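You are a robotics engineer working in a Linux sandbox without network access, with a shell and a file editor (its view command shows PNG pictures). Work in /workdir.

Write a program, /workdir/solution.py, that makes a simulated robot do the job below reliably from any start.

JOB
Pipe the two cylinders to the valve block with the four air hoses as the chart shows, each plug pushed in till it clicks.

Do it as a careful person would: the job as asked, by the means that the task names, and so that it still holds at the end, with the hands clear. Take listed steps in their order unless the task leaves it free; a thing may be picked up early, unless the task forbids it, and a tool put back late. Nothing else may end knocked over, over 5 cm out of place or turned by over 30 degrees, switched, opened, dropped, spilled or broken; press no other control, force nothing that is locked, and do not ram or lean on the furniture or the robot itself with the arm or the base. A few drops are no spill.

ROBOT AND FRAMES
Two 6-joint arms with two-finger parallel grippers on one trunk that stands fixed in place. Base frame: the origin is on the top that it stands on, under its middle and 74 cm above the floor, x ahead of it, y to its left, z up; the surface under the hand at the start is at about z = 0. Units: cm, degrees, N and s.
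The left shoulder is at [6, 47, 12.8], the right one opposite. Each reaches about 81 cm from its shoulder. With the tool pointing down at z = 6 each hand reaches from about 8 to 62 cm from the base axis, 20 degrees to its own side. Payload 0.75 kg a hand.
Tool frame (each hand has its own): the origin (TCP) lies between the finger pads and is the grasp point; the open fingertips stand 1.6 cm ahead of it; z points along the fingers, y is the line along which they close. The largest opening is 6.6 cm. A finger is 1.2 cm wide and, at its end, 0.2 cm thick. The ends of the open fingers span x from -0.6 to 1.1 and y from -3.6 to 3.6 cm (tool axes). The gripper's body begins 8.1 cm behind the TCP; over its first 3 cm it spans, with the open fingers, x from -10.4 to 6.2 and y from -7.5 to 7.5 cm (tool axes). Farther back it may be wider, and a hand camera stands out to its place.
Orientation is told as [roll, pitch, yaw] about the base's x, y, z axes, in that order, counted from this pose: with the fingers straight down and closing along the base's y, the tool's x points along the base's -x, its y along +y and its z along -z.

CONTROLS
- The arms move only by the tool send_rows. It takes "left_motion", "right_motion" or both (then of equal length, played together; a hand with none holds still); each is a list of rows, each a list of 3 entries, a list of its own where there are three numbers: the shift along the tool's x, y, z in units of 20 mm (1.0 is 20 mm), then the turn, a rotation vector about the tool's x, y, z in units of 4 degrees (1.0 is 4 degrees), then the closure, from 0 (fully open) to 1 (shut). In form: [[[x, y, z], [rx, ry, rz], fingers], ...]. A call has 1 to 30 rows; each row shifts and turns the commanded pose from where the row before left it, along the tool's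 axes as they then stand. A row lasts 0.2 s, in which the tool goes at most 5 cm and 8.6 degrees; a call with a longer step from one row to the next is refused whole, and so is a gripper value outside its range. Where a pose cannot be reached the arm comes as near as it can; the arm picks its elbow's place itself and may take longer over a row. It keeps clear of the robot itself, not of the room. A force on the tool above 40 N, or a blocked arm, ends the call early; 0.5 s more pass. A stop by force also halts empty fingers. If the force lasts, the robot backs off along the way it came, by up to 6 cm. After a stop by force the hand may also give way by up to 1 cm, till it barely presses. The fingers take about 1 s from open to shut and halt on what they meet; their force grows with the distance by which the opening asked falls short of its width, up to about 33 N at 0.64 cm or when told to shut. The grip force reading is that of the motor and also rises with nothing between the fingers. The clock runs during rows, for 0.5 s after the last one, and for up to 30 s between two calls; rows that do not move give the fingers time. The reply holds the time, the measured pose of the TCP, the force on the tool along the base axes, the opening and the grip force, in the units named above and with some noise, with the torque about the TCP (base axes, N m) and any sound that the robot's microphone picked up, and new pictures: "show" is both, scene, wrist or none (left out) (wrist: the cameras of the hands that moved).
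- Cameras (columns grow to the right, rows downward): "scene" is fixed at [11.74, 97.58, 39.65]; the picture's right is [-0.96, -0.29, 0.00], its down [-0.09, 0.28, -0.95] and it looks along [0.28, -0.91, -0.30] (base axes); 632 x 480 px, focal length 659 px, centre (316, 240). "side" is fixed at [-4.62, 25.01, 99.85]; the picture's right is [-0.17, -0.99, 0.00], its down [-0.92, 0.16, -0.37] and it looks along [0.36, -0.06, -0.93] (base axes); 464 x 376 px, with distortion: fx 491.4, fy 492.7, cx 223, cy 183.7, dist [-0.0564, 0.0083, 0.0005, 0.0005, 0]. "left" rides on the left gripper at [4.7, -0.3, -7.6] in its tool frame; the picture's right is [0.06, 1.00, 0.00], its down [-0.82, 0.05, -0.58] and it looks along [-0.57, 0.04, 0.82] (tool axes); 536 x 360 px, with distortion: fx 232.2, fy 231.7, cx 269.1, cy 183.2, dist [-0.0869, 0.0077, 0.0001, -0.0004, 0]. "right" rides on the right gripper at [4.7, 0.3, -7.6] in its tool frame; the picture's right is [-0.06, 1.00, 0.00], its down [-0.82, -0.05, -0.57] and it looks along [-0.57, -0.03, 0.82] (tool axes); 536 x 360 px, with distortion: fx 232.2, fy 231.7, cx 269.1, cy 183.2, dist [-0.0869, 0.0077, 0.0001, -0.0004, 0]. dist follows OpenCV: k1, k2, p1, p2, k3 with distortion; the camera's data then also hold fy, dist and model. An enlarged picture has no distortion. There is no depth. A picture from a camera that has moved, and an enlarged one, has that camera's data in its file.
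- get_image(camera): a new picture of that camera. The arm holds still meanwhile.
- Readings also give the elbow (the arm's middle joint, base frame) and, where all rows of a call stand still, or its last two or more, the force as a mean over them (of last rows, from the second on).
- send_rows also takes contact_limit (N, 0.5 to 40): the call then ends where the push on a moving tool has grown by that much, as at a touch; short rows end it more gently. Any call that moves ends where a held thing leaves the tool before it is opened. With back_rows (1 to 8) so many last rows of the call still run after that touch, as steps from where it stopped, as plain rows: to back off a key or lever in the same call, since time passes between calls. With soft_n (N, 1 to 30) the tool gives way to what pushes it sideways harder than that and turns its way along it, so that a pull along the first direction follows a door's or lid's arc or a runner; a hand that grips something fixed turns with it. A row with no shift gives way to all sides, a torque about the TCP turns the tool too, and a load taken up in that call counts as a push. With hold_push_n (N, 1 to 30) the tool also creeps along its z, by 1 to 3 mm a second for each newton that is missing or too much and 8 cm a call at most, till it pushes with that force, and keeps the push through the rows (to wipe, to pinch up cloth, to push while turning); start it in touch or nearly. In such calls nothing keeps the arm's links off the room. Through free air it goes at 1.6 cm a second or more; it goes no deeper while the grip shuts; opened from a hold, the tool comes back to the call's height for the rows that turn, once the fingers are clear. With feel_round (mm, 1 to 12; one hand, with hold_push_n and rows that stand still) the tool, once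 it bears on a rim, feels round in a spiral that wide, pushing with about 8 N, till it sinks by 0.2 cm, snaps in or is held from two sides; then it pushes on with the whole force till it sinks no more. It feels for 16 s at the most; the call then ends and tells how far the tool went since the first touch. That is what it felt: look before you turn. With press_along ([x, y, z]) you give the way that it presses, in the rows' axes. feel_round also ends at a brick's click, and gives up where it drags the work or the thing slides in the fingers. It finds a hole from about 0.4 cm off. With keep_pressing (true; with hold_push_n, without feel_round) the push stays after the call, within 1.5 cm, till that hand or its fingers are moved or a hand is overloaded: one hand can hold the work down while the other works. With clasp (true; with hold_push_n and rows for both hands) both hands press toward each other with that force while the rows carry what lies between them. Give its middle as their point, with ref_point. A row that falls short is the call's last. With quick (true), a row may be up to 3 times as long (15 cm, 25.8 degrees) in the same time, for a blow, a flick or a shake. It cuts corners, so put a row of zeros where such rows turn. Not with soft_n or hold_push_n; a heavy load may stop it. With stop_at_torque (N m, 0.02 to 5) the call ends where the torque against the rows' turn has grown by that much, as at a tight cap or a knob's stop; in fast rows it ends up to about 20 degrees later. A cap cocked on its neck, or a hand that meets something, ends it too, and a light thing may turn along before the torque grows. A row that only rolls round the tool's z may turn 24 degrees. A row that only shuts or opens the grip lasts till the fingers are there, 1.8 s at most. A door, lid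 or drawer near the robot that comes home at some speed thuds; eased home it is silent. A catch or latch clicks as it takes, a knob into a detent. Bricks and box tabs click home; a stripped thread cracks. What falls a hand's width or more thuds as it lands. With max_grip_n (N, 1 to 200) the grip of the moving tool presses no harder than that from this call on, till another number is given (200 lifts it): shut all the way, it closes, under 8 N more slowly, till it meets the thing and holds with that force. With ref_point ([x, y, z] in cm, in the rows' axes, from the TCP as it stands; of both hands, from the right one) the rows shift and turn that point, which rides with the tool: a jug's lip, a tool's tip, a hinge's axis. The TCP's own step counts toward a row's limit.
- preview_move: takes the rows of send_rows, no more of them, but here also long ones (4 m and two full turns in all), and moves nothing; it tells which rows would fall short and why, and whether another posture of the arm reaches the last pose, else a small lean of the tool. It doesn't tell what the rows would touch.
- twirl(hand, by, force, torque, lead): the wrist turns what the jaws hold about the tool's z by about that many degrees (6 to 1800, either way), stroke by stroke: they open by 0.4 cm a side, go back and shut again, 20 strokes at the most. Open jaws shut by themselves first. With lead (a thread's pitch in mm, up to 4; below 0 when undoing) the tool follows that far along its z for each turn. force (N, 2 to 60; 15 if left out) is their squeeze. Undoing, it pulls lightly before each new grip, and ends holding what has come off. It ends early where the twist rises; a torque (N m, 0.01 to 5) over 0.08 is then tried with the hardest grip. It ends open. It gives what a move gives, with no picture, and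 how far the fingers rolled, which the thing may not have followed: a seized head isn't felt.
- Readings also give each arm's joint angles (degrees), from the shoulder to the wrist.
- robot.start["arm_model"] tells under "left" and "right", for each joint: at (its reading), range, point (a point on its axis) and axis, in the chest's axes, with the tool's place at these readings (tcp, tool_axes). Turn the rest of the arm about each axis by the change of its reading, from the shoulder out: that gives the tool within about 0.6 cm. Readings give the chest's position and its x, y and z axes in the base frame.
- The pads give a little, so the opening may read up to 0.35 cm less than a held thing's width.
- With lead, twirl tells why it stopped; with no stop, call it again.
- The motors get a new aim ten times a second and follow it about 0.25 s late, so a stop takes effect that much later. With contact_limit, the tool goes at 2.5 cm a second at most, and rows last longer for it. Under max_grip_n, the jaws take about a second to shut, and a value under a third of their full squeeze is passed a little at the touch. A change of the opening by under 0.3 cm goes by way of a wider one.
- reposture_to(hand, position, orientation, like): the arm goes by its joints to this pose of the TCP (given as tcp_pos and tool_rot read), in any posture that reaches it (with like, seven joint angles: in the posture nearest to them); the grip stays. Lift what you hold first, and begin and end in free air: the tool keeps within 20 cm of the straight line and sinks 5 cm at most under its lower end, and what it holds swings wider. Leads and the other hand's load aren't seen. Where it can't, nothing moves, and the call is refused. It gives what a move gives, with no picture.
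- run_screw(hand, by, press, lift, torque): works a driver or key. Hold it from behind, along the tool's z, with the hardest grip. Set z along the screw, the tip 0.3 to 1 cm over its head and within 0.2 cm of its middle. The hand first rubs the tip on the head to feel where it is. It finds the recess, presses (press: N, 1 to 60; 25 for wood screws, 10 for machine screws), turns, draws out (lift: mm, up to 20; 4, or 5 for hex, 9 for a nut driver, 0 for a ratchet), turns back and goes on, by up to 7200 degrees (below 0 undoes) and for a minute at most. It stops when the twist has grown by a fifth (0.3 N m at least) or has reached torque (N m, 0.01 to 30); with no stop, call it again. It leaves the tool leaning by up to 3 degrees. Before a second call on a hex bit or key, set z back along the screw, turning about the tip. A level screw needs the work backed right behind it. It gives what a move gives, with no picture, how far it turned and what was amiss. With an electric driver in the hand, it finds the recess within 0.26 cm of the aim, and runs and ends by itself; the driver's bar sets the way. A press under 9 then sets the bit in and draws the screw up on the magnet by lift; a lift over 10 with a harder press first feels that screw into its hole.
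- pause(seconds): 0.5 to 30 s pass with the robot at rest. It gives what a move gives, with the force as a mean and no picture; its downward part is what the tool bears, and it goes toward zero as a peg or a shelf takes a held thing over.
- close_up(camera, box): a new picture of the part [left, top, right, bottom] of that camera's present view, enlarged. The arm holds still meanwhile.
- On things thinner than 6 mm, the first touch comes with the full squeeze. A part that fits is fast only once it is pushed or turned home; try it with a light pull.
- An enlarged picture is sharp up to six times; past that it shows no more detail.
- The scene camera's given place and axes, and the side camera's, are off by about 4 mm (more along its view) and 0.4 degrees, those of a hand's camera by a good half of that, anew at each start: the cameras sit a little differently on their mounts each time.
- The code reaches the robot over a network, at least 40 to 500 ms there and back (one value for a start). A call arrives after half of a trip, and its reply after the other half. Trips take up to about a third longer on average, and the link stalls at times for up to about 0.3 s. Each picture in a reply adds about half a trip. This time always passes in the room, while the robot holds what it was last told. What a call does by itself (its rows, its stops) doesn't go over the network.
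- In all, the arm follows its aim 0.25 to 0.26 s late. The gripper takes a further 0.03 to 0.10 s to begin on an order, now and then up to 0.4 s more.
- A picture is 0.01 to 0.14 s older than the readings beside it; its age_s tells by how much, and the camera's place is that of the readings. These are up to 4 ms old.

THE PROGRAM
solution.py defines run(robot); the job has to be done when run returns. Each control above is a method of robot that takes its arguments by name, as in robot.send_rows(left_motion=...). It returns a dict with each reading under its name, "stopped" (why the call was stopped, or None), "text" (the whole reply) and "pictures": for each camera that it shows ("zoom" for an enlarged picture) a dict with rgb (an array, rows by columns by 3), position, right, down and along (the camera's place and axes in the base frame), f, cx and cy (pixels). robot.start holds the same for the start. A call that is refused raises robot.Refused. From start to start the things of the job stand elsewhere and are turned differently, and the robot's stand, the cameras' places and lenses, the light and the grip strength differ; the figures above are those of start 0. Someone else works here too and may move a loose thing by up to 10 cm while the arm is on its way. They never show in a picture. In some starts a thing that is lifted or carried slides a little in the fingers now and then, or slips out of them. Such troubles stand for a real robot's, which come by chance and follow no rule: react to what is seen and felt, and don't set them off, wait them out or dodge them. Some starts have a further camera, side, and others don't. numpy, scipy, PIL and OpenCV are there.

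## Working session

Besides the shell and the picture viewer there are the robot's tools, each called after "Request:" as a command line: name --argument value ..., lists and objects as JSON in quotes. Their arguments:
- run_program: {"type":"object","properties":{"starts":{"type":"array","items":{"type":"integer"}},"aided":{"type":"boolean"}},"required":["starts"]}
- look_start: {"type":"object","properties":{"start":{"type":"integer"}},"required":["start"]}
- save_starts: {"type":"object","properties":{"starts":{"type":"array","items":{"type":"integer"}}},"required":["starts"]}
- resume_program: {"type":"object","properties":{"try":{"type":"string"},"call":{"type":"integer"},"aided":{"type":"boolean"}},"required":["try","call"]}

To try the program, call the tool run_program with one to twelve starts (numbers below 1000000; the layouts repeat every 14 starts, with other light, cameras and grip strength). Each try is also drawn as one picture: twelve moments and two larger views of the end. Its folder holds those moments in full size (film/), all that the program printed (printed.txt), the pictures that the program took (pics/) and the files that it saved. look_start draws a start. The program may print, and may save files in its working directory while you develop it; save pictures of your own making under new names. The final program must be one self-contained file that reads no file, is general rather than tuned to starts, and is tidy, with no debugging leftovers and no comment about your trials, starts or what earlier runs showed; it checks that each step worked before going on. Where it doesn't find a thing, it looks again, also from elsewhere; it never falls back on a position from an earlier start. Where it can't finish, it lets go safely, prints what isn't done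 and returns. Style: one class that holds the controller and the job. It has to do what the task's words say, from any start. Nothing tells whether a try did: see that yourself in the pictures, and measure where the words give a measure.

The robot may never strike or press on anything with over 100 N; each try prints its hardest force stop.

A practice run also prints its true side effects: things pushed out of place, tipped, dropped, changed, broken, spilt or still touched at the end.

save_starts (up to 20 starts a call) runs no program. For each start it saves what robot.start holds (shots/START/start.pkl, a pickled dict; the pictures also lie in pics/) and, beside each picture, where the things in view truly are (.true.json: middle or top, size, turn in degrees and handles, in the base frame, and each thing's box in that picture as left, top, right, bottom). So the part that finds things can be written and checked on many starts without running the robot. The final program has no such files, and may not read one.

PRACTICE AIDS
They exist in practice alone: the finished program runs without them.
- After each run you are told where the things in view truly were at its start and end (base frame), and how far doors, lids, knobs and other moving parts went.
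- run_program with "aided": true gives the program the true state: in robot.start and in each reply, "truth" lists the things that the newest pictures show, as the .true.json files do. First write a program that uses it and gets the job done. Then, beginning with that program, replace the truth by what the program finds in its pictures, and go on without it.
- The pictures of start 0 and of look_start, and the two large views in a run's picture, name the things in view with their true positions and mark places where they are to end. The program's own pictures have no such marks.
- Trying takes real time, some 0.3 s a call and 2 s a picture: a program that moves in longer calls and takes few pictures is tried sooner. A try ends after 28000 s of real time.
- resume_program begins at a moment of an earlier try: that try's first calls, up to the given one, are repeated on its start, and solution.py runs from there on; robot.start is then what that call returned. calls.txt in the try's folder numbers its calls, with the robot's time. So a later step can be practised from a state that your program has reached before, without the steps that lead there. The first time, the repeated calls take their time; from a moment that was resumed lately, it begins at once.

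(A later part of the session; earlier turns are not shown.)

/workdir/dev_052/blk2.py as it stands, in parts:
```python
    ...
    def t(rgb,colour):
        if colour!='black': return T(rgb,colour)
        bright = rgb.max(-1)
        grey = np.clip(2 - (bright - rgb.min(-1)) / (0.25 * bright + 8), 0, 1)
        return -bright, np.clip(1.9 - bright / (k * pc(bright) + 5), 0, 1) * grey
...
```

Request:
run_program --starts '[112,113,114,115,116,117,118,119,120,121,122,123]'

```text
start 112: the program ran to its end; ended at 664 s after 525 calls; force stops 0; side effects: none; picture: runs/053_start112/film.png
truly, at the start (base frame, cm): blue air hose middle [42.7, 6.4, 0.3]; blue hose plug middle [43.2, 27.4, 0.6], turned 179.0 degrees; blue hose plug middle [42.2, -14.6, 0.6], turned 0.0 degrees; yellow air hose middle [38.1, 21.1, 0.3]; yellow hose plug middle [39.2, 42.0, 0.6], turned -4.0 degrees; yellow hose plug middle [36.8, 0.2, 0.6], turned 177.0 degrees; red air hose middle [48.9, 21.5, 0.4]; red hose plug middle [51.7, 42.2, 0.7], turned -12.0 degrees; red hose plug middle [46.3, 0.8, 0.6], turned 175.0 degrees; black air hose middle [41.3, 12.6, 0.5]; black hose plug middle [40.8, 33.6, 0.6], turned -180.0 degrees; black hose plug middle [45.4, -7.7, 0.6], turned 19.0 degrees; plug-in relay middle [31.8, -37.2, 2.0], turned -90.0 degrees; relay unit chassis middle [30.3, -56.0, 4.1], turned -90.0 degrees; plug-in relay middle [31.8, -32.4, 2.0], turned -90.0 degrees; power converter middle [25.8, -37.2, 1.8], turned -90.0 degrees
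truly, at the end (base frame, cm): blue air hose middle [31.8, 21.6, 10.0]; blue hose plug middle [23.3, 20.3, 5.9], turned -37.0 degrees; blue hose plug middle [29.0, 31.5, 5.9], turned 31.0 degrees; yellow air hose middle [19.1, 4.5, 9.4]; yellow hose plug middle [23.3, 16.7, 5.9], turned -20.0 degrees; yellow hose plug middle [22.4, -1.5, 5.9], turned 82.0 degrees; red air hose middle [26.9, 23.0, 8.8]; red hose plug middle [22.6, 31.5, 5.9], turned -32.0 degrees; red hose plug middle [23.3, 13.1, 5.9], turned -125.0 degrees; black air hose middle [32.6, 3.8, 9.2]; black hose plug middle [28.9, -1.6, 5.9], turned 7.0 degrees; black hose plug middle [23.3, 9.5, 5.9], turned 54.0 degrees; power converter middle [25.8, -37.2, 1.8], turned -90.0 degrees; plug-in relay middle [31.8, -37.2, 2.0], turned -90.0 degrees; logic card middle [25.8, -32.4, 2.3], turned -90.0 degrees; terminal plug middle [19.8, -34.0, 1.7], turned -90.0 degrees
At 308 s: another hose was taken along

start 113: the program ran to its end; ended at 556 s after 341 calls; force stops 0; side effects: none; picture: runs/053_start113/film.png
truly, at the start (base frame, cm): blue air hose middle [36.3, 7.5, 0.4]; blue hose plug middle [35.4, 28.4, 0.6], turned 0.0 degrees; blue hose plug middle [36.6, -13.5, 0.6], turned 180.0 degrees; yellow air hose middle [32.0, 5.7, 0.3]; yellow hose plug middle [31.3, 26.7, 0.6], turned 2.0 degrees; yellow hose plug middle [32.4, -15.3, 0.6], turned -179.0 degrees; red air hose middle [41.6, 14.4, 0.3]; red hose plug middle [41.7, 35.4, 0.6], turned 0.0 degrees; red hose plug middle [41.4, -6.5, 0.6], turned 180.0 degrees; black air hose middle [37.3, 21.3, 0.3]; black hose plug middle [40.5, 41.7, 0.7], turned 179.0 degrees; black hose plug middle [33.6,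 0.9, 0.7], turned 178.0 degrees; leaflet middle [52.2, -63.0, 13.3], turned -90.0 degrees; plug-in relay middle [26.8, -37.2, 2.0], turned -90.0 degrees; main board middle [38.8, -30.0, 2.5], turned -90.0 degrees; relay unit chassis middle [25.3, -56.0, 4.1], turned -90.0 degrees
truly, at the end (base frame, cm): blue air hose middle [25.9, 21.4, 11.7]; blue hose plug middle [18.3, 20.3, 5.9], turned -22.0 degrees; blue hose plug middle [24.0, 31.5, 5.9], turned 23.0 degrees; yellow air hose middle [14.7, 4.4, 10.5]; yellow hose plug middle [18.3, 16.8, 5.9], turned -17.0 degrees; yellow hose plug middle [17.6, -1.5, 5.8], turned 38.0 degrees; red air hose middle [23.7, 21.5, 10.7]; red hose plug middle [17.5, 31.4, 5.9], turned 28.0 degrees; red hose plug middle [18.3, 13.1, 5.9], turned 171.0 degrees; black air hose middle [27.5, 3.2, 6.9]; black hose plug middle [23.9, -1.5, 5.8], turned -39.0 degrees; black hose plug middle [18.4, 9.7, 5.9], turned 124.0 degrees; plug-in relay middle [26.8, -37.2, 2.0], turned -90.0 degrees; power converter middle [20.8, -37.2, 1.8], turned -90.0 degrees; plug-in relay middle [26.8, -32.4, 2.0], turned -90.0 degrees; logic card middle [20.8, -32.4, 2.3], turned -90.0 degrees
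At 355 s: the fingers are blocked on their way down

start 114: the program ran to its end; ended at 559 s after 447 calls; force stops 0; side effects: none; picture: runs/053_start114/film.png
truly, at the start (base frame, cm): blue air hose middle [51.5, 8.7, 0.4]; blue hose plug middle [48.3, 29.4, 0.6], turned -167.0 degrees; blue hose plug middle [53.8, -12.1, 0.6], turned 7.0 degrees; yellow air hose middle [40.9, 7.4, 0.3]; yellow hose plug middle [41.3, 28.4, 0.6], turned -1.0 degrees; yellow hose plug middle [40.4, -13.6, 0.6], turned 179.0 degrees; red air hose middle [50.7, 19.4, 0.3]; red hose plug middle [50.1, 40.1, 0.6], turned 6.0 degrees; red hose plug middle [50.6, -1.4, 0.6], turned -171.0 degrees; black air hose middle [43.9, 20.4, 0.3]; black hose plug middle [43.7, 41.4, 0.7], turned -179.0 degrees; black hose plug middle [44.2, -0.6, 0.7], turned 1.0 degrees; red fuse middle [30.8, -22.8, 1.9], turned -90.0 degrees; plug-in relay middle [36.8, -22.8, 2.0], turned -90.0 degrees; terminal plug middle [24.8, -26.0, 1.7], turned -90.0 degrees; yellow fuse middle [30.8, -27.6, 1.9], turned -90.0 degrees
truly, at the end (base frame, cm): blue air hose middle [37.2, 21.9, 9.6]; blue hose plug middle [28.3, 20.3, 5.9], turned -55.0 degrees; blue hose plug middle [34.0, 31.5, 5.9], turned 58.0 degrees; yellow air hose middle [25.8, 3.3, 8.4]; yellow hose plug middle [28.3, 16.7, 5.9], turned -21.0 degrees; yellow hose plug middle [27.5, -1.6, 5.8], turned 89.0 degrees; red air hose middle [25.0, 18.1, 8.1]; red hose plug middle [27.6, 31.5, 5.9], turned -106.0 degrees; red hose plug middle [28.3, 13.1, 5.9], turned 180.0 degrees; black air hose middle [37.7, 4.2, 10.2]; black hose plug middle [33.9, -1.6, 5.8], turned -35.0 degrees; black hose plug middle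 [28.3, 9.5, 5.9], turned 125.0 degrees; terminal plug middle [24.8, -34.0, 1.7], turned -90.0 degrees; power converter middle [30.8, -37.2, 1.8], turned -90.0 degrees; logic card middle [30.8, -32.4, 2.3], turned -90.0 degrees; plug-in relay middle [36.8, -37.2, 2.0], turned -90.0 degrees

start 115: the program ran to its end; ended at 480 s after 337 calls; force stops 0; side effects: none; picture: runs/053_start115/film.png
truly, at the start (base frame, cm): blue air hose middle [45.2, 23.9, 0.3]; blue hose plug middle [48.9, 44.6, 0.6], turned 170.0 degrees; blue hose plug middle [41.8, 3.2, 0.6], turned -9.0 degrees; yellow air hose middle [36.4, 24.7, 0.3]; yellow hose plug middle [35.2, 45.6, 0.6], turned 3.0 degrees; yellow hose plug middle [37.3, 3.7, 0.6], turned -177.0 degrees; red air hose middle [44.5, 9.0, 0.4]; red hose plug middle [43.8, 30.0, 0.7], turned -159.0 degrees; red hose plug middle [43.7, -11.9, 0.6], turned -4.0 degrees; black air hose middle [41.8, 16.9, 0.3]; black hose plug middle [43.4, 37.8, 0.7], turned 175.0 degrees; black hose plug middle [40.4, -4.1, 0.7], turned -3.0 degrees; plug-in relay middle [31.8, -22.8, 2.0], turned -90.0 degrees; red fuse middle [25.8, -22.8, 1.9], turned -90.0 degrees; plug-in relay middle [31.8, -27.6, 2.0], turned -90.0 degrees; yellow fuse middle [25.8, -27.6, 1.9], turned -90.0 degrees
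truly, at the end (base frame, cm): blue air hose middle [31.9, 21.9, 8.8]; blue hose plug middle [23.3, 20.3, 5.9], turned -37.0 degrees; blue hose plug middle [29.0, 31.5, 5.9], turned 36.0 degrees; yellow air hose middle [18.9, 4.3, 9.1]; yellow hose plug middle [23.2, 16.7, 5.9], turned -15.0 degrees; yellow hose plug middle [22.4, -1.5, 5.8], turned 84.0 degrees; red air hose middle [18.9, 17.8, 8.2]; red hose plug middle [22.5, 31.4, 5.9], turned -103.0 degrees; red hose plug middle [23.2, 13.1, 5.9], turned 130.0 degrees; black air hose middle [32.7, 3.7, 9.7]; black hose plug middle [28.9, -1.6, 5.9], turned -36.0 degrees; black hose plug middle [23.3, 9.5, 5.9], turned 105.0 degrees; power converter middle [25.8, -37.2, 1.8], turned -90.0 degrees; plug-in relay middle [31.8, -37.2, 2.0], turned -90.0 degrees; logic card middle [25.8, -32.4, 2.3], turned -90.0 degrees; terminal plug middle [19.8, -34.0, 1.7], turned -90.0 degrees

start 116: the program ran to its end; ended at 659 s after 540 calls; force stops 0; side effects: none; picture: runs/053_start116/film.png
truly, at the start (base frame, cm): blue air hose middle [41.7, 24.6, 0.5]; blue hose plug middle [38.7, 45.0, 0.7], turned 14.0 degrees; blue hose plug middle [38.8, 4.2, 0.7], turned 168.0 degrees; yellow air hose middle [39.7, 7.8, 0.4]; yellow hose plug middle [34.8, 27.7, 0.6], turned 25.0 degrees; yellow hose plug middle [40.5, -13.1, 0.6], turned -179.0 degrees; red air hose middle [47.7, 21.3, 0.4]; red hose plug middle [50.6, 42.0, 0.7], turned 176.0 degrees; red hose plug middle [45.5, 0.6, 0.6], turned -5.0 degrees; black air hose middle [38.0, 13.6, 0.4]; black hose plug middle [46.9, 32.2, 0.7], turned 147.0 degrees; black hose plug middle [36.0, -6.7, 0.6], turned 7.0 degrees; plug-in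 relay middle [31.8, -22.8, 2.0], turned -90.0 degrees; red fuse middle [25.8, -22.8, 1.9], turned -90.0 degrees; terminal plug middle [19.8, -26.0, 1.7], turned -90.0 degrees; plug-in relay middle [31.8, -27.6, 2.0], turned -90.0 degrees
truly, at the end (base frame, cm): blue air hose middle [31.0, 22.2, 12.3]; blue hose plug middle [23.3, 20.3, 5.9], turned 126.0 degrees; blue hose plug middle [29.0, 31.5, 5.9], turned -104.0 degrees; yellow air hose middle [20.9, 3.2, 8.1]; yellow hose plug middle [23.3, 16.7, 5.9], turned -20.0 degrees; yellow hose plug middle [22.4, -1.5, 5.9], turned 108.0 degrees; red air hose middle [17.6, 19.7, 9.0]; red hose plug middle [22.5, 31.4, 5.9], turned 61.0 degrees; red hose plug middle [23.2, 13.2, 5.9], turned -28.0 degrees; black air hose middle [32.1, 3.0, 10.8]; black hose plug middle [28.8, -1.6, 5.9], turned 164.0 degrees; black hose plug middle [23.3, 9.5, 5.9], turned -115.0 degrees; power converter middle [25.8, -37.2, 1.8], turned -90.0 degrees; logic card middle [25.8, -32.4, 2.3], turned -90.0 degrees; plug-in relay middle [31.8, -37.2, 2.0], turned -90.0 degrees; terminal plug middle [19.8, -34.0, 1.7], turned -90.0 degrees
At 209 s: another hose was taken along
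At 264 s: another hose was taken along

start 117: the program ran to its end; ended at 753 s after 619 calls; force stops 0; side effects: none; picture: runs/053_start117/film.png
truly, at the start (base frame, cm): blue air hose middle [47.0, 8.8, 0.4]; blue hose plug middle [42.5, 29.0, 0.6], turned -158.0 degrees; blue hose plug middle [52.3, -11.0, 0.7], turned 14.0 degrees; yellow air hose middle [36.9, 22.0, 0.3]; yellow hose plug middle [37.1, 43.0, 0.6], turned -1.0 degrees; yellow hose plug middle [36.5, 1.1, 0.6], turned 179.0 degrees; red air hose middle [46.2, 20.1, 0.3]; red hose plug middle [45.8, 41.0, 0.6], turned 2.0 degrees; red hose plug middle [46.4, -0.8, 0.6], turned -179.0 degrees; black air hose middle [40.4, 20.5, 0.3]; black hose plug middle [40.6, 41.5, 0.7], turned 179.0 degrees; black hose plug middle [40.1, -0.5, 0.7], turned -1.0 degrees; plug-in relay middle [31.8, -22.8, 2.0], turned -90.0 degrees; red fuse middle [25.8, -22.8, 1.9], turned -90.0 degrees; plug-in relay middle [31.8, -27.6, 2.0], turned -90.0 degrees; terminal plug middle [19.8, -26.0, 1.7], turned -90.0 degrees
truly, at the end (base frame, cm): blue air hose middle [28.4, 21.7, 8.7]; blue hose plug middle [23.3, 20.4, 5.9], turned -158.0 degrees; blue hose plug middle [28.9, 31.4, 5.9], turned 72.0 degrees; yellow air hose middle [21.3, 3.1, 7.7]; yellow hose plug middle [23.2, 16.7, 5.9], turned -19.0 degrees; yellow hose plug middle [22.4, -1.5, 5.9], turned 69.0 degrees; red air hose middle [24.2, 19.0, 7.5]; red hose plug middle [22.6, 31.5, 5.9], turned -177.0 degrees; red hose plug middle [23.3, 13.1, 5.9], turned 149.0 degrees; black air hose middle [32.7, 3.9, 10.5]; black hose plug middle [28.9, -1.6, 5.9], turned -28.0 degrees; black hose plug middle [23.3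, 9.6, 5.8], turned 113.0 degrees; power converter middle [25.8, -37.2, 1.8], turned -90.0 degrees; logic card middle [25.8, -32.4, 2.3], turned -90.0 degrees; plug-in relay middle [31.8, -37.2, 2.0], turned -90.0 degrees; terminal plug middle [19.8, -34.0, 1.7], turned -90.0 degrees
At 488 s: the plug has slipped in the fingers
At 630 s: the plug did not click into LID UP

start 118: the program ran to its end; ended at 664 s after 365 calls; force stops 0; side effects: none; picture: runs/053_start118/film.png
truly, at the start (base frame, cm): blue air hose middle [34.4, 24.4, 0.4]; blue hose plug middle [30.4, 45.0, 0.6], turned -168.0 degrees; blue hose plug middle [38.2, 3.8, 0.6], turned 6.0 degrees; yellow air hose middle [31.4, 15.0, 0.3]; yellow hose plug middle [29.4, 35.8, 0.6], turned 12.0 degrees; yellow hose plug middle [31.5, -6.0, 0.6], turned -180.0 degrees; red air hose middle [39.9, 14.1, 0.3]; red hose plug middle [40.0, 35.1, 0.6], turned 0.0 degrees; red hose plug middle [39.7, -6.9, 0.6], turned 180.0 degrees; black air hose middle [35.4, 15.2, 0.3]; black hose plug middle [36.7, 36.1, 0.6], turned 178.0 degrees; black hose plug middle [34.7, -5.7, 0.6], turned -1.0 degrees; leaflet middle [52.2, -63.0, 13.3], turned -90.0 degrees; plug-in relay middle [26.8, -37.2, 2.0], turned -90.0 degrees; main board middle [38.8, -30.0, 2.5], turned -90.0 degrees; relay unit chassis middle [25.3, -56.0, 4.1], turned -90.0 degrees
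truly, at the end (base frame, cm): blue air hose middle [26.2, 21.2, 11.2]; blue hose plug middle [18.3, 20.3, 5.9], turned -19.0 degrees; blue hose plug middle [24.0, 31.5, 5.9], turned 18.0 degrees; yellow air hose middle [14.5, 4.6, 11.4]; yellow hose plug middle [18.3, 16.7, 5.9], turned -16.0 degrees; yellow hose plug middle [17.5, -1.6, 5.9], turned 11.0 degrees; red air hose middle [23.6, 21.1, 10.4]; red hose plug middle [17.5, 31.4, 5.9], turned 30.0 degrees; red hose plug middle [18.2, 13.1, 5.9], turned 144.0 degrees; black air hose middle [27.3, 3.1, 6.9]; black hose plug middle [23.9, -1.5, 5.8], turned -42.0 degrees; black hose plug middle [18.3, 9.6, 5.9], turned 111.0 degrees; plug-in relay middle [26.8, -37.2, 2.0], turned -90.0 degrees; power converter middle [20.8, -37.2, 1.8], turned -90.0 degrees; plug-in relay middle [26.8, -32.4, 2.0], turned -90.0 degrees; logic card middle [20.8, -32.4, 2.3], turned -90.0 degrees
At 311 s: another hose was taken along

start 119: the program ran to its end; ended at 594 s after 383 calls; force stops 0; side effects: none; picture: runs/053_start119/film.png
truly, at the start (base frame, cm): blue air hose middle [48.4, 15.0, 0.3]; blue hose plug middle [48.5, 36.0, 0.6], turned 180.0 degrees; blue hose plug middle [48.5, -6.0, 0.6], turned 0.0 degrees; yellow air hose middle [41.0, 15.4, 0.3]; yellow hose plug middle [41.0, 36.4, 0.6], turned 0.0 degrees; yellow hose plug middle [40.8, -5.6, 0.6], turned 180.0 degrees; red air hose middle [51.8, 15.0, 0.3]; red hose plug middle [51.7, 36.0, 0.6], turned 0.0 degrees; red hose plug middle [51.7, -6.0, 0.6], turned 180.0 degrees; black air hose middle [45.0, 19.3, 0.3]; black hose plug middle [44.8, 40.3, 0.7], turned -180.0 degrees; black hose plug middle [45.1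, -1.7, 0.7], turned 0.0 degrees; red fuse middle [30.8, -22.8, 1.9], turned -90.0 degrees; plug-in relay middle [36.8, -22.8, 2.0], turned -90.0 degrees; terminal plug middle [24.8, -26.0, 1.7], turned -90.0 degrees; yellow fuse middle [30.8, -27.6, 1.9], turned -90.0 degrees
truly, at the end (base frame, cm): blue air hose middle [36.3, 21.8, 7.0]; blue hose plug middle [28.3, 20.3, 5.9], turned -29.0 degrees; blue hose plug middle [33.9, 31.5, 5.9], turned 32.0 degrees; yellow air hose middle [25.2, 3.9, 8.5]; yellow hose plug middle [28.3, 16.7, 5.9], turned -15.0 degrees; yellow hose plug middle [27.5, -1.6, 5.8], turned 112.0 degrees; red air hose middle [33.0, 23.1, 8.9]; red hose plug middle [27.6, 31.5, 5.9], turned -104.0 degrees; red hose plug middle [28.3, 13.1, 5.9], turned 130.0 degrees; black air hose middle [37.9, 3.7, 9.7]; black hose plug middle [33.9, -1.6, 5.9], turned -35.0 degrees; black hose plug middle [28.3, 9.5, 5.9], turned 106.0 degrees; power converter middle [30.8, -37.2, 1.8], turned -90.0 degrees; terminal plug middle [24.8, -34.0, 1.7], turned -90.0 degrees; logic card middle [30.8, -32.4, 2.3], turned -90.0 degrees; plug-in relay middle [36.8, -37.2, 2.0], turned -90.0 degrees

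start 120: the program ran to its end; ended at 568 s after 359 calls; force stops 0; side effects: none; picture: runs/053_start120/film.png
truly, at the start (base frame, cm): blue air hose middle [41.9, 23.6, 0.3]; blue hose plug middle [42.3, 44.6, 0.6], turned 179.0 degrees; blue hose plug middle [41.7, 2.7, 0.6], turned -1.0 degrees; yellow air hose middle [35.5, 15.7, 0.3]; yellow hose plug middle [35.1, 36.7, 0.6], turned 1.0 degrees; yellow hose plug middle [35.7, -5.2, 0.6], turned -179.0 degrees; red air hose middle [46.6, 8.8, 0.3]; red hose plug middle [45.2, 29.8, 0.6], turned 4.0 degrees; red hose plug middle [47.8, -12.1, 0.6], turned -177.0 degrees; black air hose middle [40.3, 10.1, 0.3]; black hose plug middle [40.0, 31.0, 0.7], turned -179.0 degrees; black hose plug middle [40.7, -10.9, 0.7], turned 1.0 degrees; plug-in relay middle [31.8, -22.8, 2.0], turned -90.0 degrees; red fuse middle [25.8, -22.8, 1.9], turned -90.0 degrees; terminal plug middle [19.8, -26.0, 1.7], turned -90.0 degrees; plug-in relay middle [31.8, -27.6, 2.0], turned -90.0 degrees
truly, at the end (base frame, cm): blue air hose middle [31.9, 22.1, 8.5]; blue hose plug middle [23.2, 20.4, 5.9], turned -21.0 degrees; blue hose plug middle [29.0, 31.5, 5.9], turned 34.0 degrees; yellow air hose middle [21.5, 3.1, 7.6]; yellow hose plug middle [23.3, 16.8, 5.8], turned -14.0 degrees; yellow hose plug middle [22.5, -1.5, 5.8], turned 76.0 degrees; red air hose middle [19.0, 18.2, 7.9]; red hose plug middle [22.5, 31.5, 5.9], turned -110.0 degrees; red hose plug middle [23.3, 13.2, 5.8], turned 130.0 degrees; black air hose middle [32.7, 3.4, 10.5]; black hose plug middle [28.9, -1.5, 5.8], turned -27.0 degrees; black hose plug middle [23.3, 9.5, 5.9], turned 104.0 degrees; power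 converter middle [25.8, -37.2, 1.8], turned -90.0 degrees; logic card middle [25.8, -32.4, 2.3], turned -90.0 degrees; plug-in relay middle [31.8, -37.2, 2.0], turned -90.0 degrees; terminal plug middle [19.8, -34.0, 1.7], turned -90.0 degrees

start 121: the program ran to its end; ended at 560 s after 378 calls; force stops 0; side effects: none; picture: runs/053_start121/film.png
truly, at the start (base frame, cm): blue air hose middle [51.1, 8.7, 0.3]; blue hose plug middle [48.7, 29.5, 0.6], turned -173.0 degrees; blue hose plug middle [53.6, -12.1, 0.6], turned 6.0 degrees; yellow air hose middle [39.5, 23.5, 0.3]; yellow hose plug middle [37.3, 44.3, 0.6], turned 6.0 degrees; yellow hose plug middle [41.6, 2.6, 0.6], turned -174.0 degrees; red air hose middle [47.7, 21.9, 0.3]; red hose plug middle [44.8, 42.7, 0.6], turned -171.0 degrees; red hose plug middle [49.1, 1.0, 0.6], turned -1.0 degrees; black air hose middle [47.1, 11.2, 0.3]; black hose plug middle [44.4, 32.0, 0.7], turned -173.0 degrees; black hose plug middle [49.9, -9.6, 0.7], turned 8.0 degrees; plug-in relay middle [36.8, -22.8, 2.0], turned -90.0 degrees; red fuse middle [30.8, -22.8, 1.9], turned -90.0 degrees; plug-in relay middle [36.8, -27.6, 2.0], turned -90.0 degrees; yellow fuse middle [30.8, -27.6, 1.9], turned -90.0 degrees
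truly, at the end (base frame, cm): blue air hose middle [36.7, 21.7, 8.7]; blue hose plug middle [28.3, 20.3, 5.9], turned -31.0 degrees; blue hose plug middle [34.0, 31.5, 5.9], turned 22.0 degrees; yellow air hose middle [25.3, 3.8, 8.3]; yellow hose plug middle [28.2, 16.8, 5.9], turned -16.0 degrees; yellow hose plug middle [27.4, -1.5, 5.8], turned 122.0 degrees; red air hose middle [24.3, 17.7, 8.7]; red hose plug middle [27.5, 31.4, 5.9], turned -96.0 degrees; red hose plug middle [28.2, 13.1, 5.9], turned 139.0 degrees; black air hose middle [37.8, 4.0, 10.0]; black hose plug middle [33.9, -1.6, 5.9], turned -27.0 degrees; black hose plug middle [28.3, 9.5, 5.9], turned 109.0 degrees; terminal plug middle [24.8, -34.0, 1.7], turned -90.0 degrees; power converter middle [30.8, -37.2, 1.8], turned -90.0 degrees; logic card middle [30.8, -32.4, 2.3], turned -90.0 degrees; plug-in relay middle [36.8, -37.2, 2.0], turned -90.0 degrees

start 122: the program ran to its end; ended at 696 s after 497 calls; force stops 0; side effects: none; picture: runs/053_start122/film.png
truly, at the start (base frame, cm): blue air hose middle [47.8, 4.8, 0.3]; blue hose plug middle [47.9, 25.8, 0.6], turned 179.0 degrees; blue hose plug middle [47.9, -16.2, 0.6], turned 0.0 degrees; yellow air hose middle [42.2, 22.7, 0.3]; yellow hose plug middle [47.0, 43.0, 0.6], turned -11.0 degrees; yellow hose plug middle [39.3, 2.1, 0.6], turned -178.0 degrees; red air hose middle [52.8, 20.4, 0.4]; red hose plug middle [55.3, 41.1, 0.7], turned 176.0 degrees; red hose plug middle [50.8, -0.2, 0.7], turned -4.0 degrees; black air hose middle [42.8, 23.6, 0.3]; black hose plug middle [41.9, 44.5, 0.6], turned 180.0 degrees; black hose plug middle [44.3, 2.7, 0.6], turned -4.0 degrees; red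 fuse middle [30.8, -22.8, 1.9], turned -90.0 degrees; air line chart middle [63.2, 15.0, 13.3], turned -90.0 degrees; plug-in relay middle [36.8, -22.8, 2.0], turned -90.0 degrees; terminal plug middle [24.8, -26.0, 1.7], turned -90.0 degrees
truly, at the end (base frame, cm): blue air hose middle [37.8, 22.7, 10.6]; blue hose plug middle [28.4, 20.4, 5.9], turned -94.0 degrees; blue hose plug middle [34.0, 31.5, 5.9], turned 107.0 degrees; yellow air hose middle [25.4, 3.5, 8.4]; yellow hose plug middle [28.3, 16.8, 5.9], turned -23.0 degrees; yellow hose plug middle [27.5, -1.6, 5.8], turned 84.0 degrees; red air hose middle [28.5, 18.9, 9.5]; red hose plug middle [27.6, 31.5, 5.9], turned 71.0 degrees; red hose plug middle [28.3, 13.1, 5.9], turned 104.0 degrees; black air hose middle [37.8, 4.0, 9.7]; black hose plug middle [33.9, -1.6, 5.9], turned -36.0 degrees; black hose plug middle [28.3, 9.5, 5.9], turned 117.0 degrees; terminal plug middle [24.8, -34.0, 1.7], turned -90.0 degrees; power converter middle [30.8, -37.2, 1.8], turned -90.0 degrees; logic card middle [30.8, -32.4, 2.3], turned -90.0 degrees; plug-in relay middle [36.8, -37.2, 2.0], turned -90.0 degrees
At 112 s: stopped in row 1 (right hand): the arm was blocked; the commanded pose is now the measured one

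start 123: the program ran to its end; ended at 597 s after 405 calls; force stops 0; side effects: none; picture: runs/053_start123/film.png
truly, at the start (base frame, cm): blue air hose middle [44.1, 6.8, 0.3]; blue hose plug middle [43.0, 27.7, 0.6], turned -177.0 degrees; blue hose plug middle [45.4, -14.2, 0.6], turned 3.0 degrees; yellow air hose middle [35.5, 14.9, 1.4]; yellow hose plug middle [31.8, 34.9, 1.9], turned -104.0 degrees; yellow hose plug middle [36.7, -5.9, 0.6], turned 0.0 degrees; red air hose middle [47.7, 21.4, 0.4]; red hose plug middle [50.2, 42.1, 0.7], turned -16.0 degrees; red hose plug middle [45.5, 0.7, 0.7], turned 173.0 degrees; black air hose middle [38.0, 23.2, 0.3]; black hose plug middle [36.0, 44.1, 0.6], turned -171.0 degrees; black hose plug middle [40.0, 2.3, 0.6], turned 5.0 degrees; plug-in relay middle [31.8, -37.2, 2.0], turned -90.0 degrees; relay unit chassis middle [30.3, -56.0, 4.1], turned -90.0 degrees; plug-in relay middle [31.8, -32.4, 2.0], turned -90.0 degrees; power converter middle [25.8, -37.2, 1.8], turned -90.0 degrees
truly, at the end (base frame, cm): blue air hose middle [32.2, 22.2, 8.6]; blue hose plug middle [23.3, 20.3, 5.9], turned -54.0 degrees; blue hose plug middle [29.0, 31.5, 5.9], turned 67.0 degrees; yellow air hose middle [19.8, 4.0, 8.4]; yellow hose plug middle [23.3, 16.7, 5.9], turned -31.0 degrees; yellow hose plug middle [22.5, -1.5, 5.9], turned 109.0 degrees; red air hose middle [20.8, 18.7, 8.3]; red hose plug middle [22.6, 31.5, 5.9], turned 173.0 degrees; red hose plug middle [23.3, 13.1, 5.9], turned 130.0 degrees; black air hose middle [32.8, 3.2, 9.9]; black hose plug middle [28.9, -1.6, 5.9], turned -39.0 degrees; black hose plug middle [23.3, 9.5, 5.9], turned 95.0 degrees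; power converter middle [25.8, -37.2, 1.8], turned -90.0 degrees; logic card middle [25.8, -32.4, 2.3], turned -90.0 degrees; plug-in relay middle [31.8, -37.2, 2.0], turned -90.0 degrees; terminal plug middle [19.8, -34.0, 1.7], turned -90.0 degrees
```

```bash
cd /workdir; ls runs/053_start112 runs/053_start112/film; ls runs/053_start112/pics | head; for i in $(seq 112 123); do echo "-- $i"; cat runs/053_start$i/printed.txt; done; cat dev/fin.py
```

```text
runs/053_start112:
calls.txt
film
film.png
pics
printed.txt
solution.py

runs/053_start112/film:
00_0s.png
01_26s.png
02_69s.png
03_91s.png
04_116s.png
05_145s.png
06_210s.png
07_269s.png
08_332s.png
09_413s.png
10_573s.png
11_664s.png
000_left.json
000_left.png
000_right.json
000_right.png
000_scene.json
000_scene.png
000_side.json
000_side.png
003_left.json
003_left.png
-- 112
At 308 s: another hose was taken along
-- 113
At 355 s: the fingers are blocked on their way down
-- 114
-- 115
-- 116
At 209 s: another hose was taken along
At 264 s: another hose was taken along
-- 117
At 488 s: the plug has slipped in the fingers
At 630 s: the plug did not click into LID UP
-- 118
At 311 s: another hose was taken along
-- 119
-- 120
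-- 121
-- 122
At 112 s: stopped in row 1 (right hand): the arm was blocked; the commanded pose is now the measured one
-- 123
from off2 import *
import os
ROW={1:18.3,6:18.3,12:18.3,2:28.3,7:28.3,9:28.3,10:28.3}
def final(run):
    n=int(run.split('start')[1]);row=ROW.get(n%14,23.3);L=logof(run);st={}
    for o in L[-14:]:
        for t in o.get('truth') or []:
            if 'hose plug' in t['name']:
                c=np.array(t['centre'])-[row,15,0]
                for p,xy in PORTS.items():
                    if np.hypot(*(c[:2]-xy))<1.2: st[p]=(t['name'][:3],c[2],t['tilt'],c[:2]-xy)
    return st
if __name__=='__main__':
  for pat in sys.argv[1:]:
    for run in sorted(glob.glob(f'/workdir/runs/{pat}*')):
        run=os.path.basename(run)
        if not os.path.exists(f'/workdir/runs/{run}/log.pkl'): continue
        st=final(run);print(run,' | '.join(f"{p} {st[p][0]} {st[p][1]:.1f} {st[p][2]}" if p in st else p+' -' for p in PORTS))
```

View /workdir/runs/053_start122/film.png

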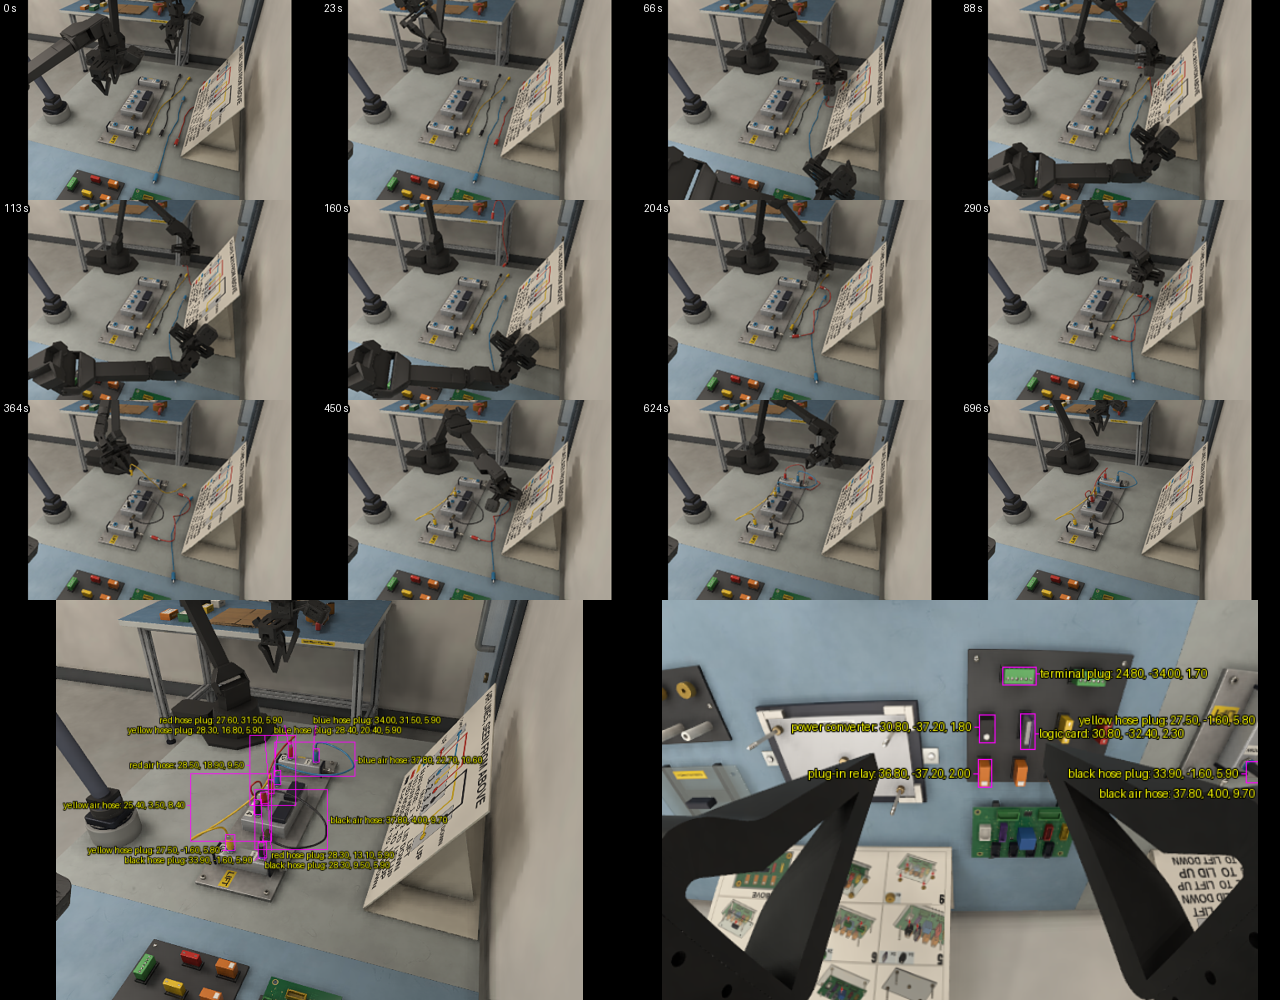

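```bash
cd /workdir; cat > dev/ovl.py <<'E'
import sys,glob,cv2,numpy as np
T=[]
for r in sorted(glob.glob(f'/workdir/runs/{sys.argv[1]}_*')):
    f=sorted(glob.glob(r+'/film/*.png')); a,b=cv2.imread(f[0]),cv2.imread(f[-1])
    m=cv2.addWeighted(a,.4,b,.6,10); m=cv2.resize(m,(480,int(480*m.shape[0]/m.shape[1])))
    cv2.putText(m,r.split('start')[1],(5,22),0,.8,(0,255,255),2); T.append(m)
h=max(t.shape[0] for t in T); T=[np.pad(t,((0,h-t.shape[0]),(0,0),(0,0))) for t in T]
while len(T)%4: T.append(T[0]*0)
cv2.imwrite('/workdir/v/ovl.png',np.vstack([np.hstack(T[i:i+4]) for i in range(0,len(T),4)]))
E
python dev/ovl.py 053
```

```text
(no output)
```

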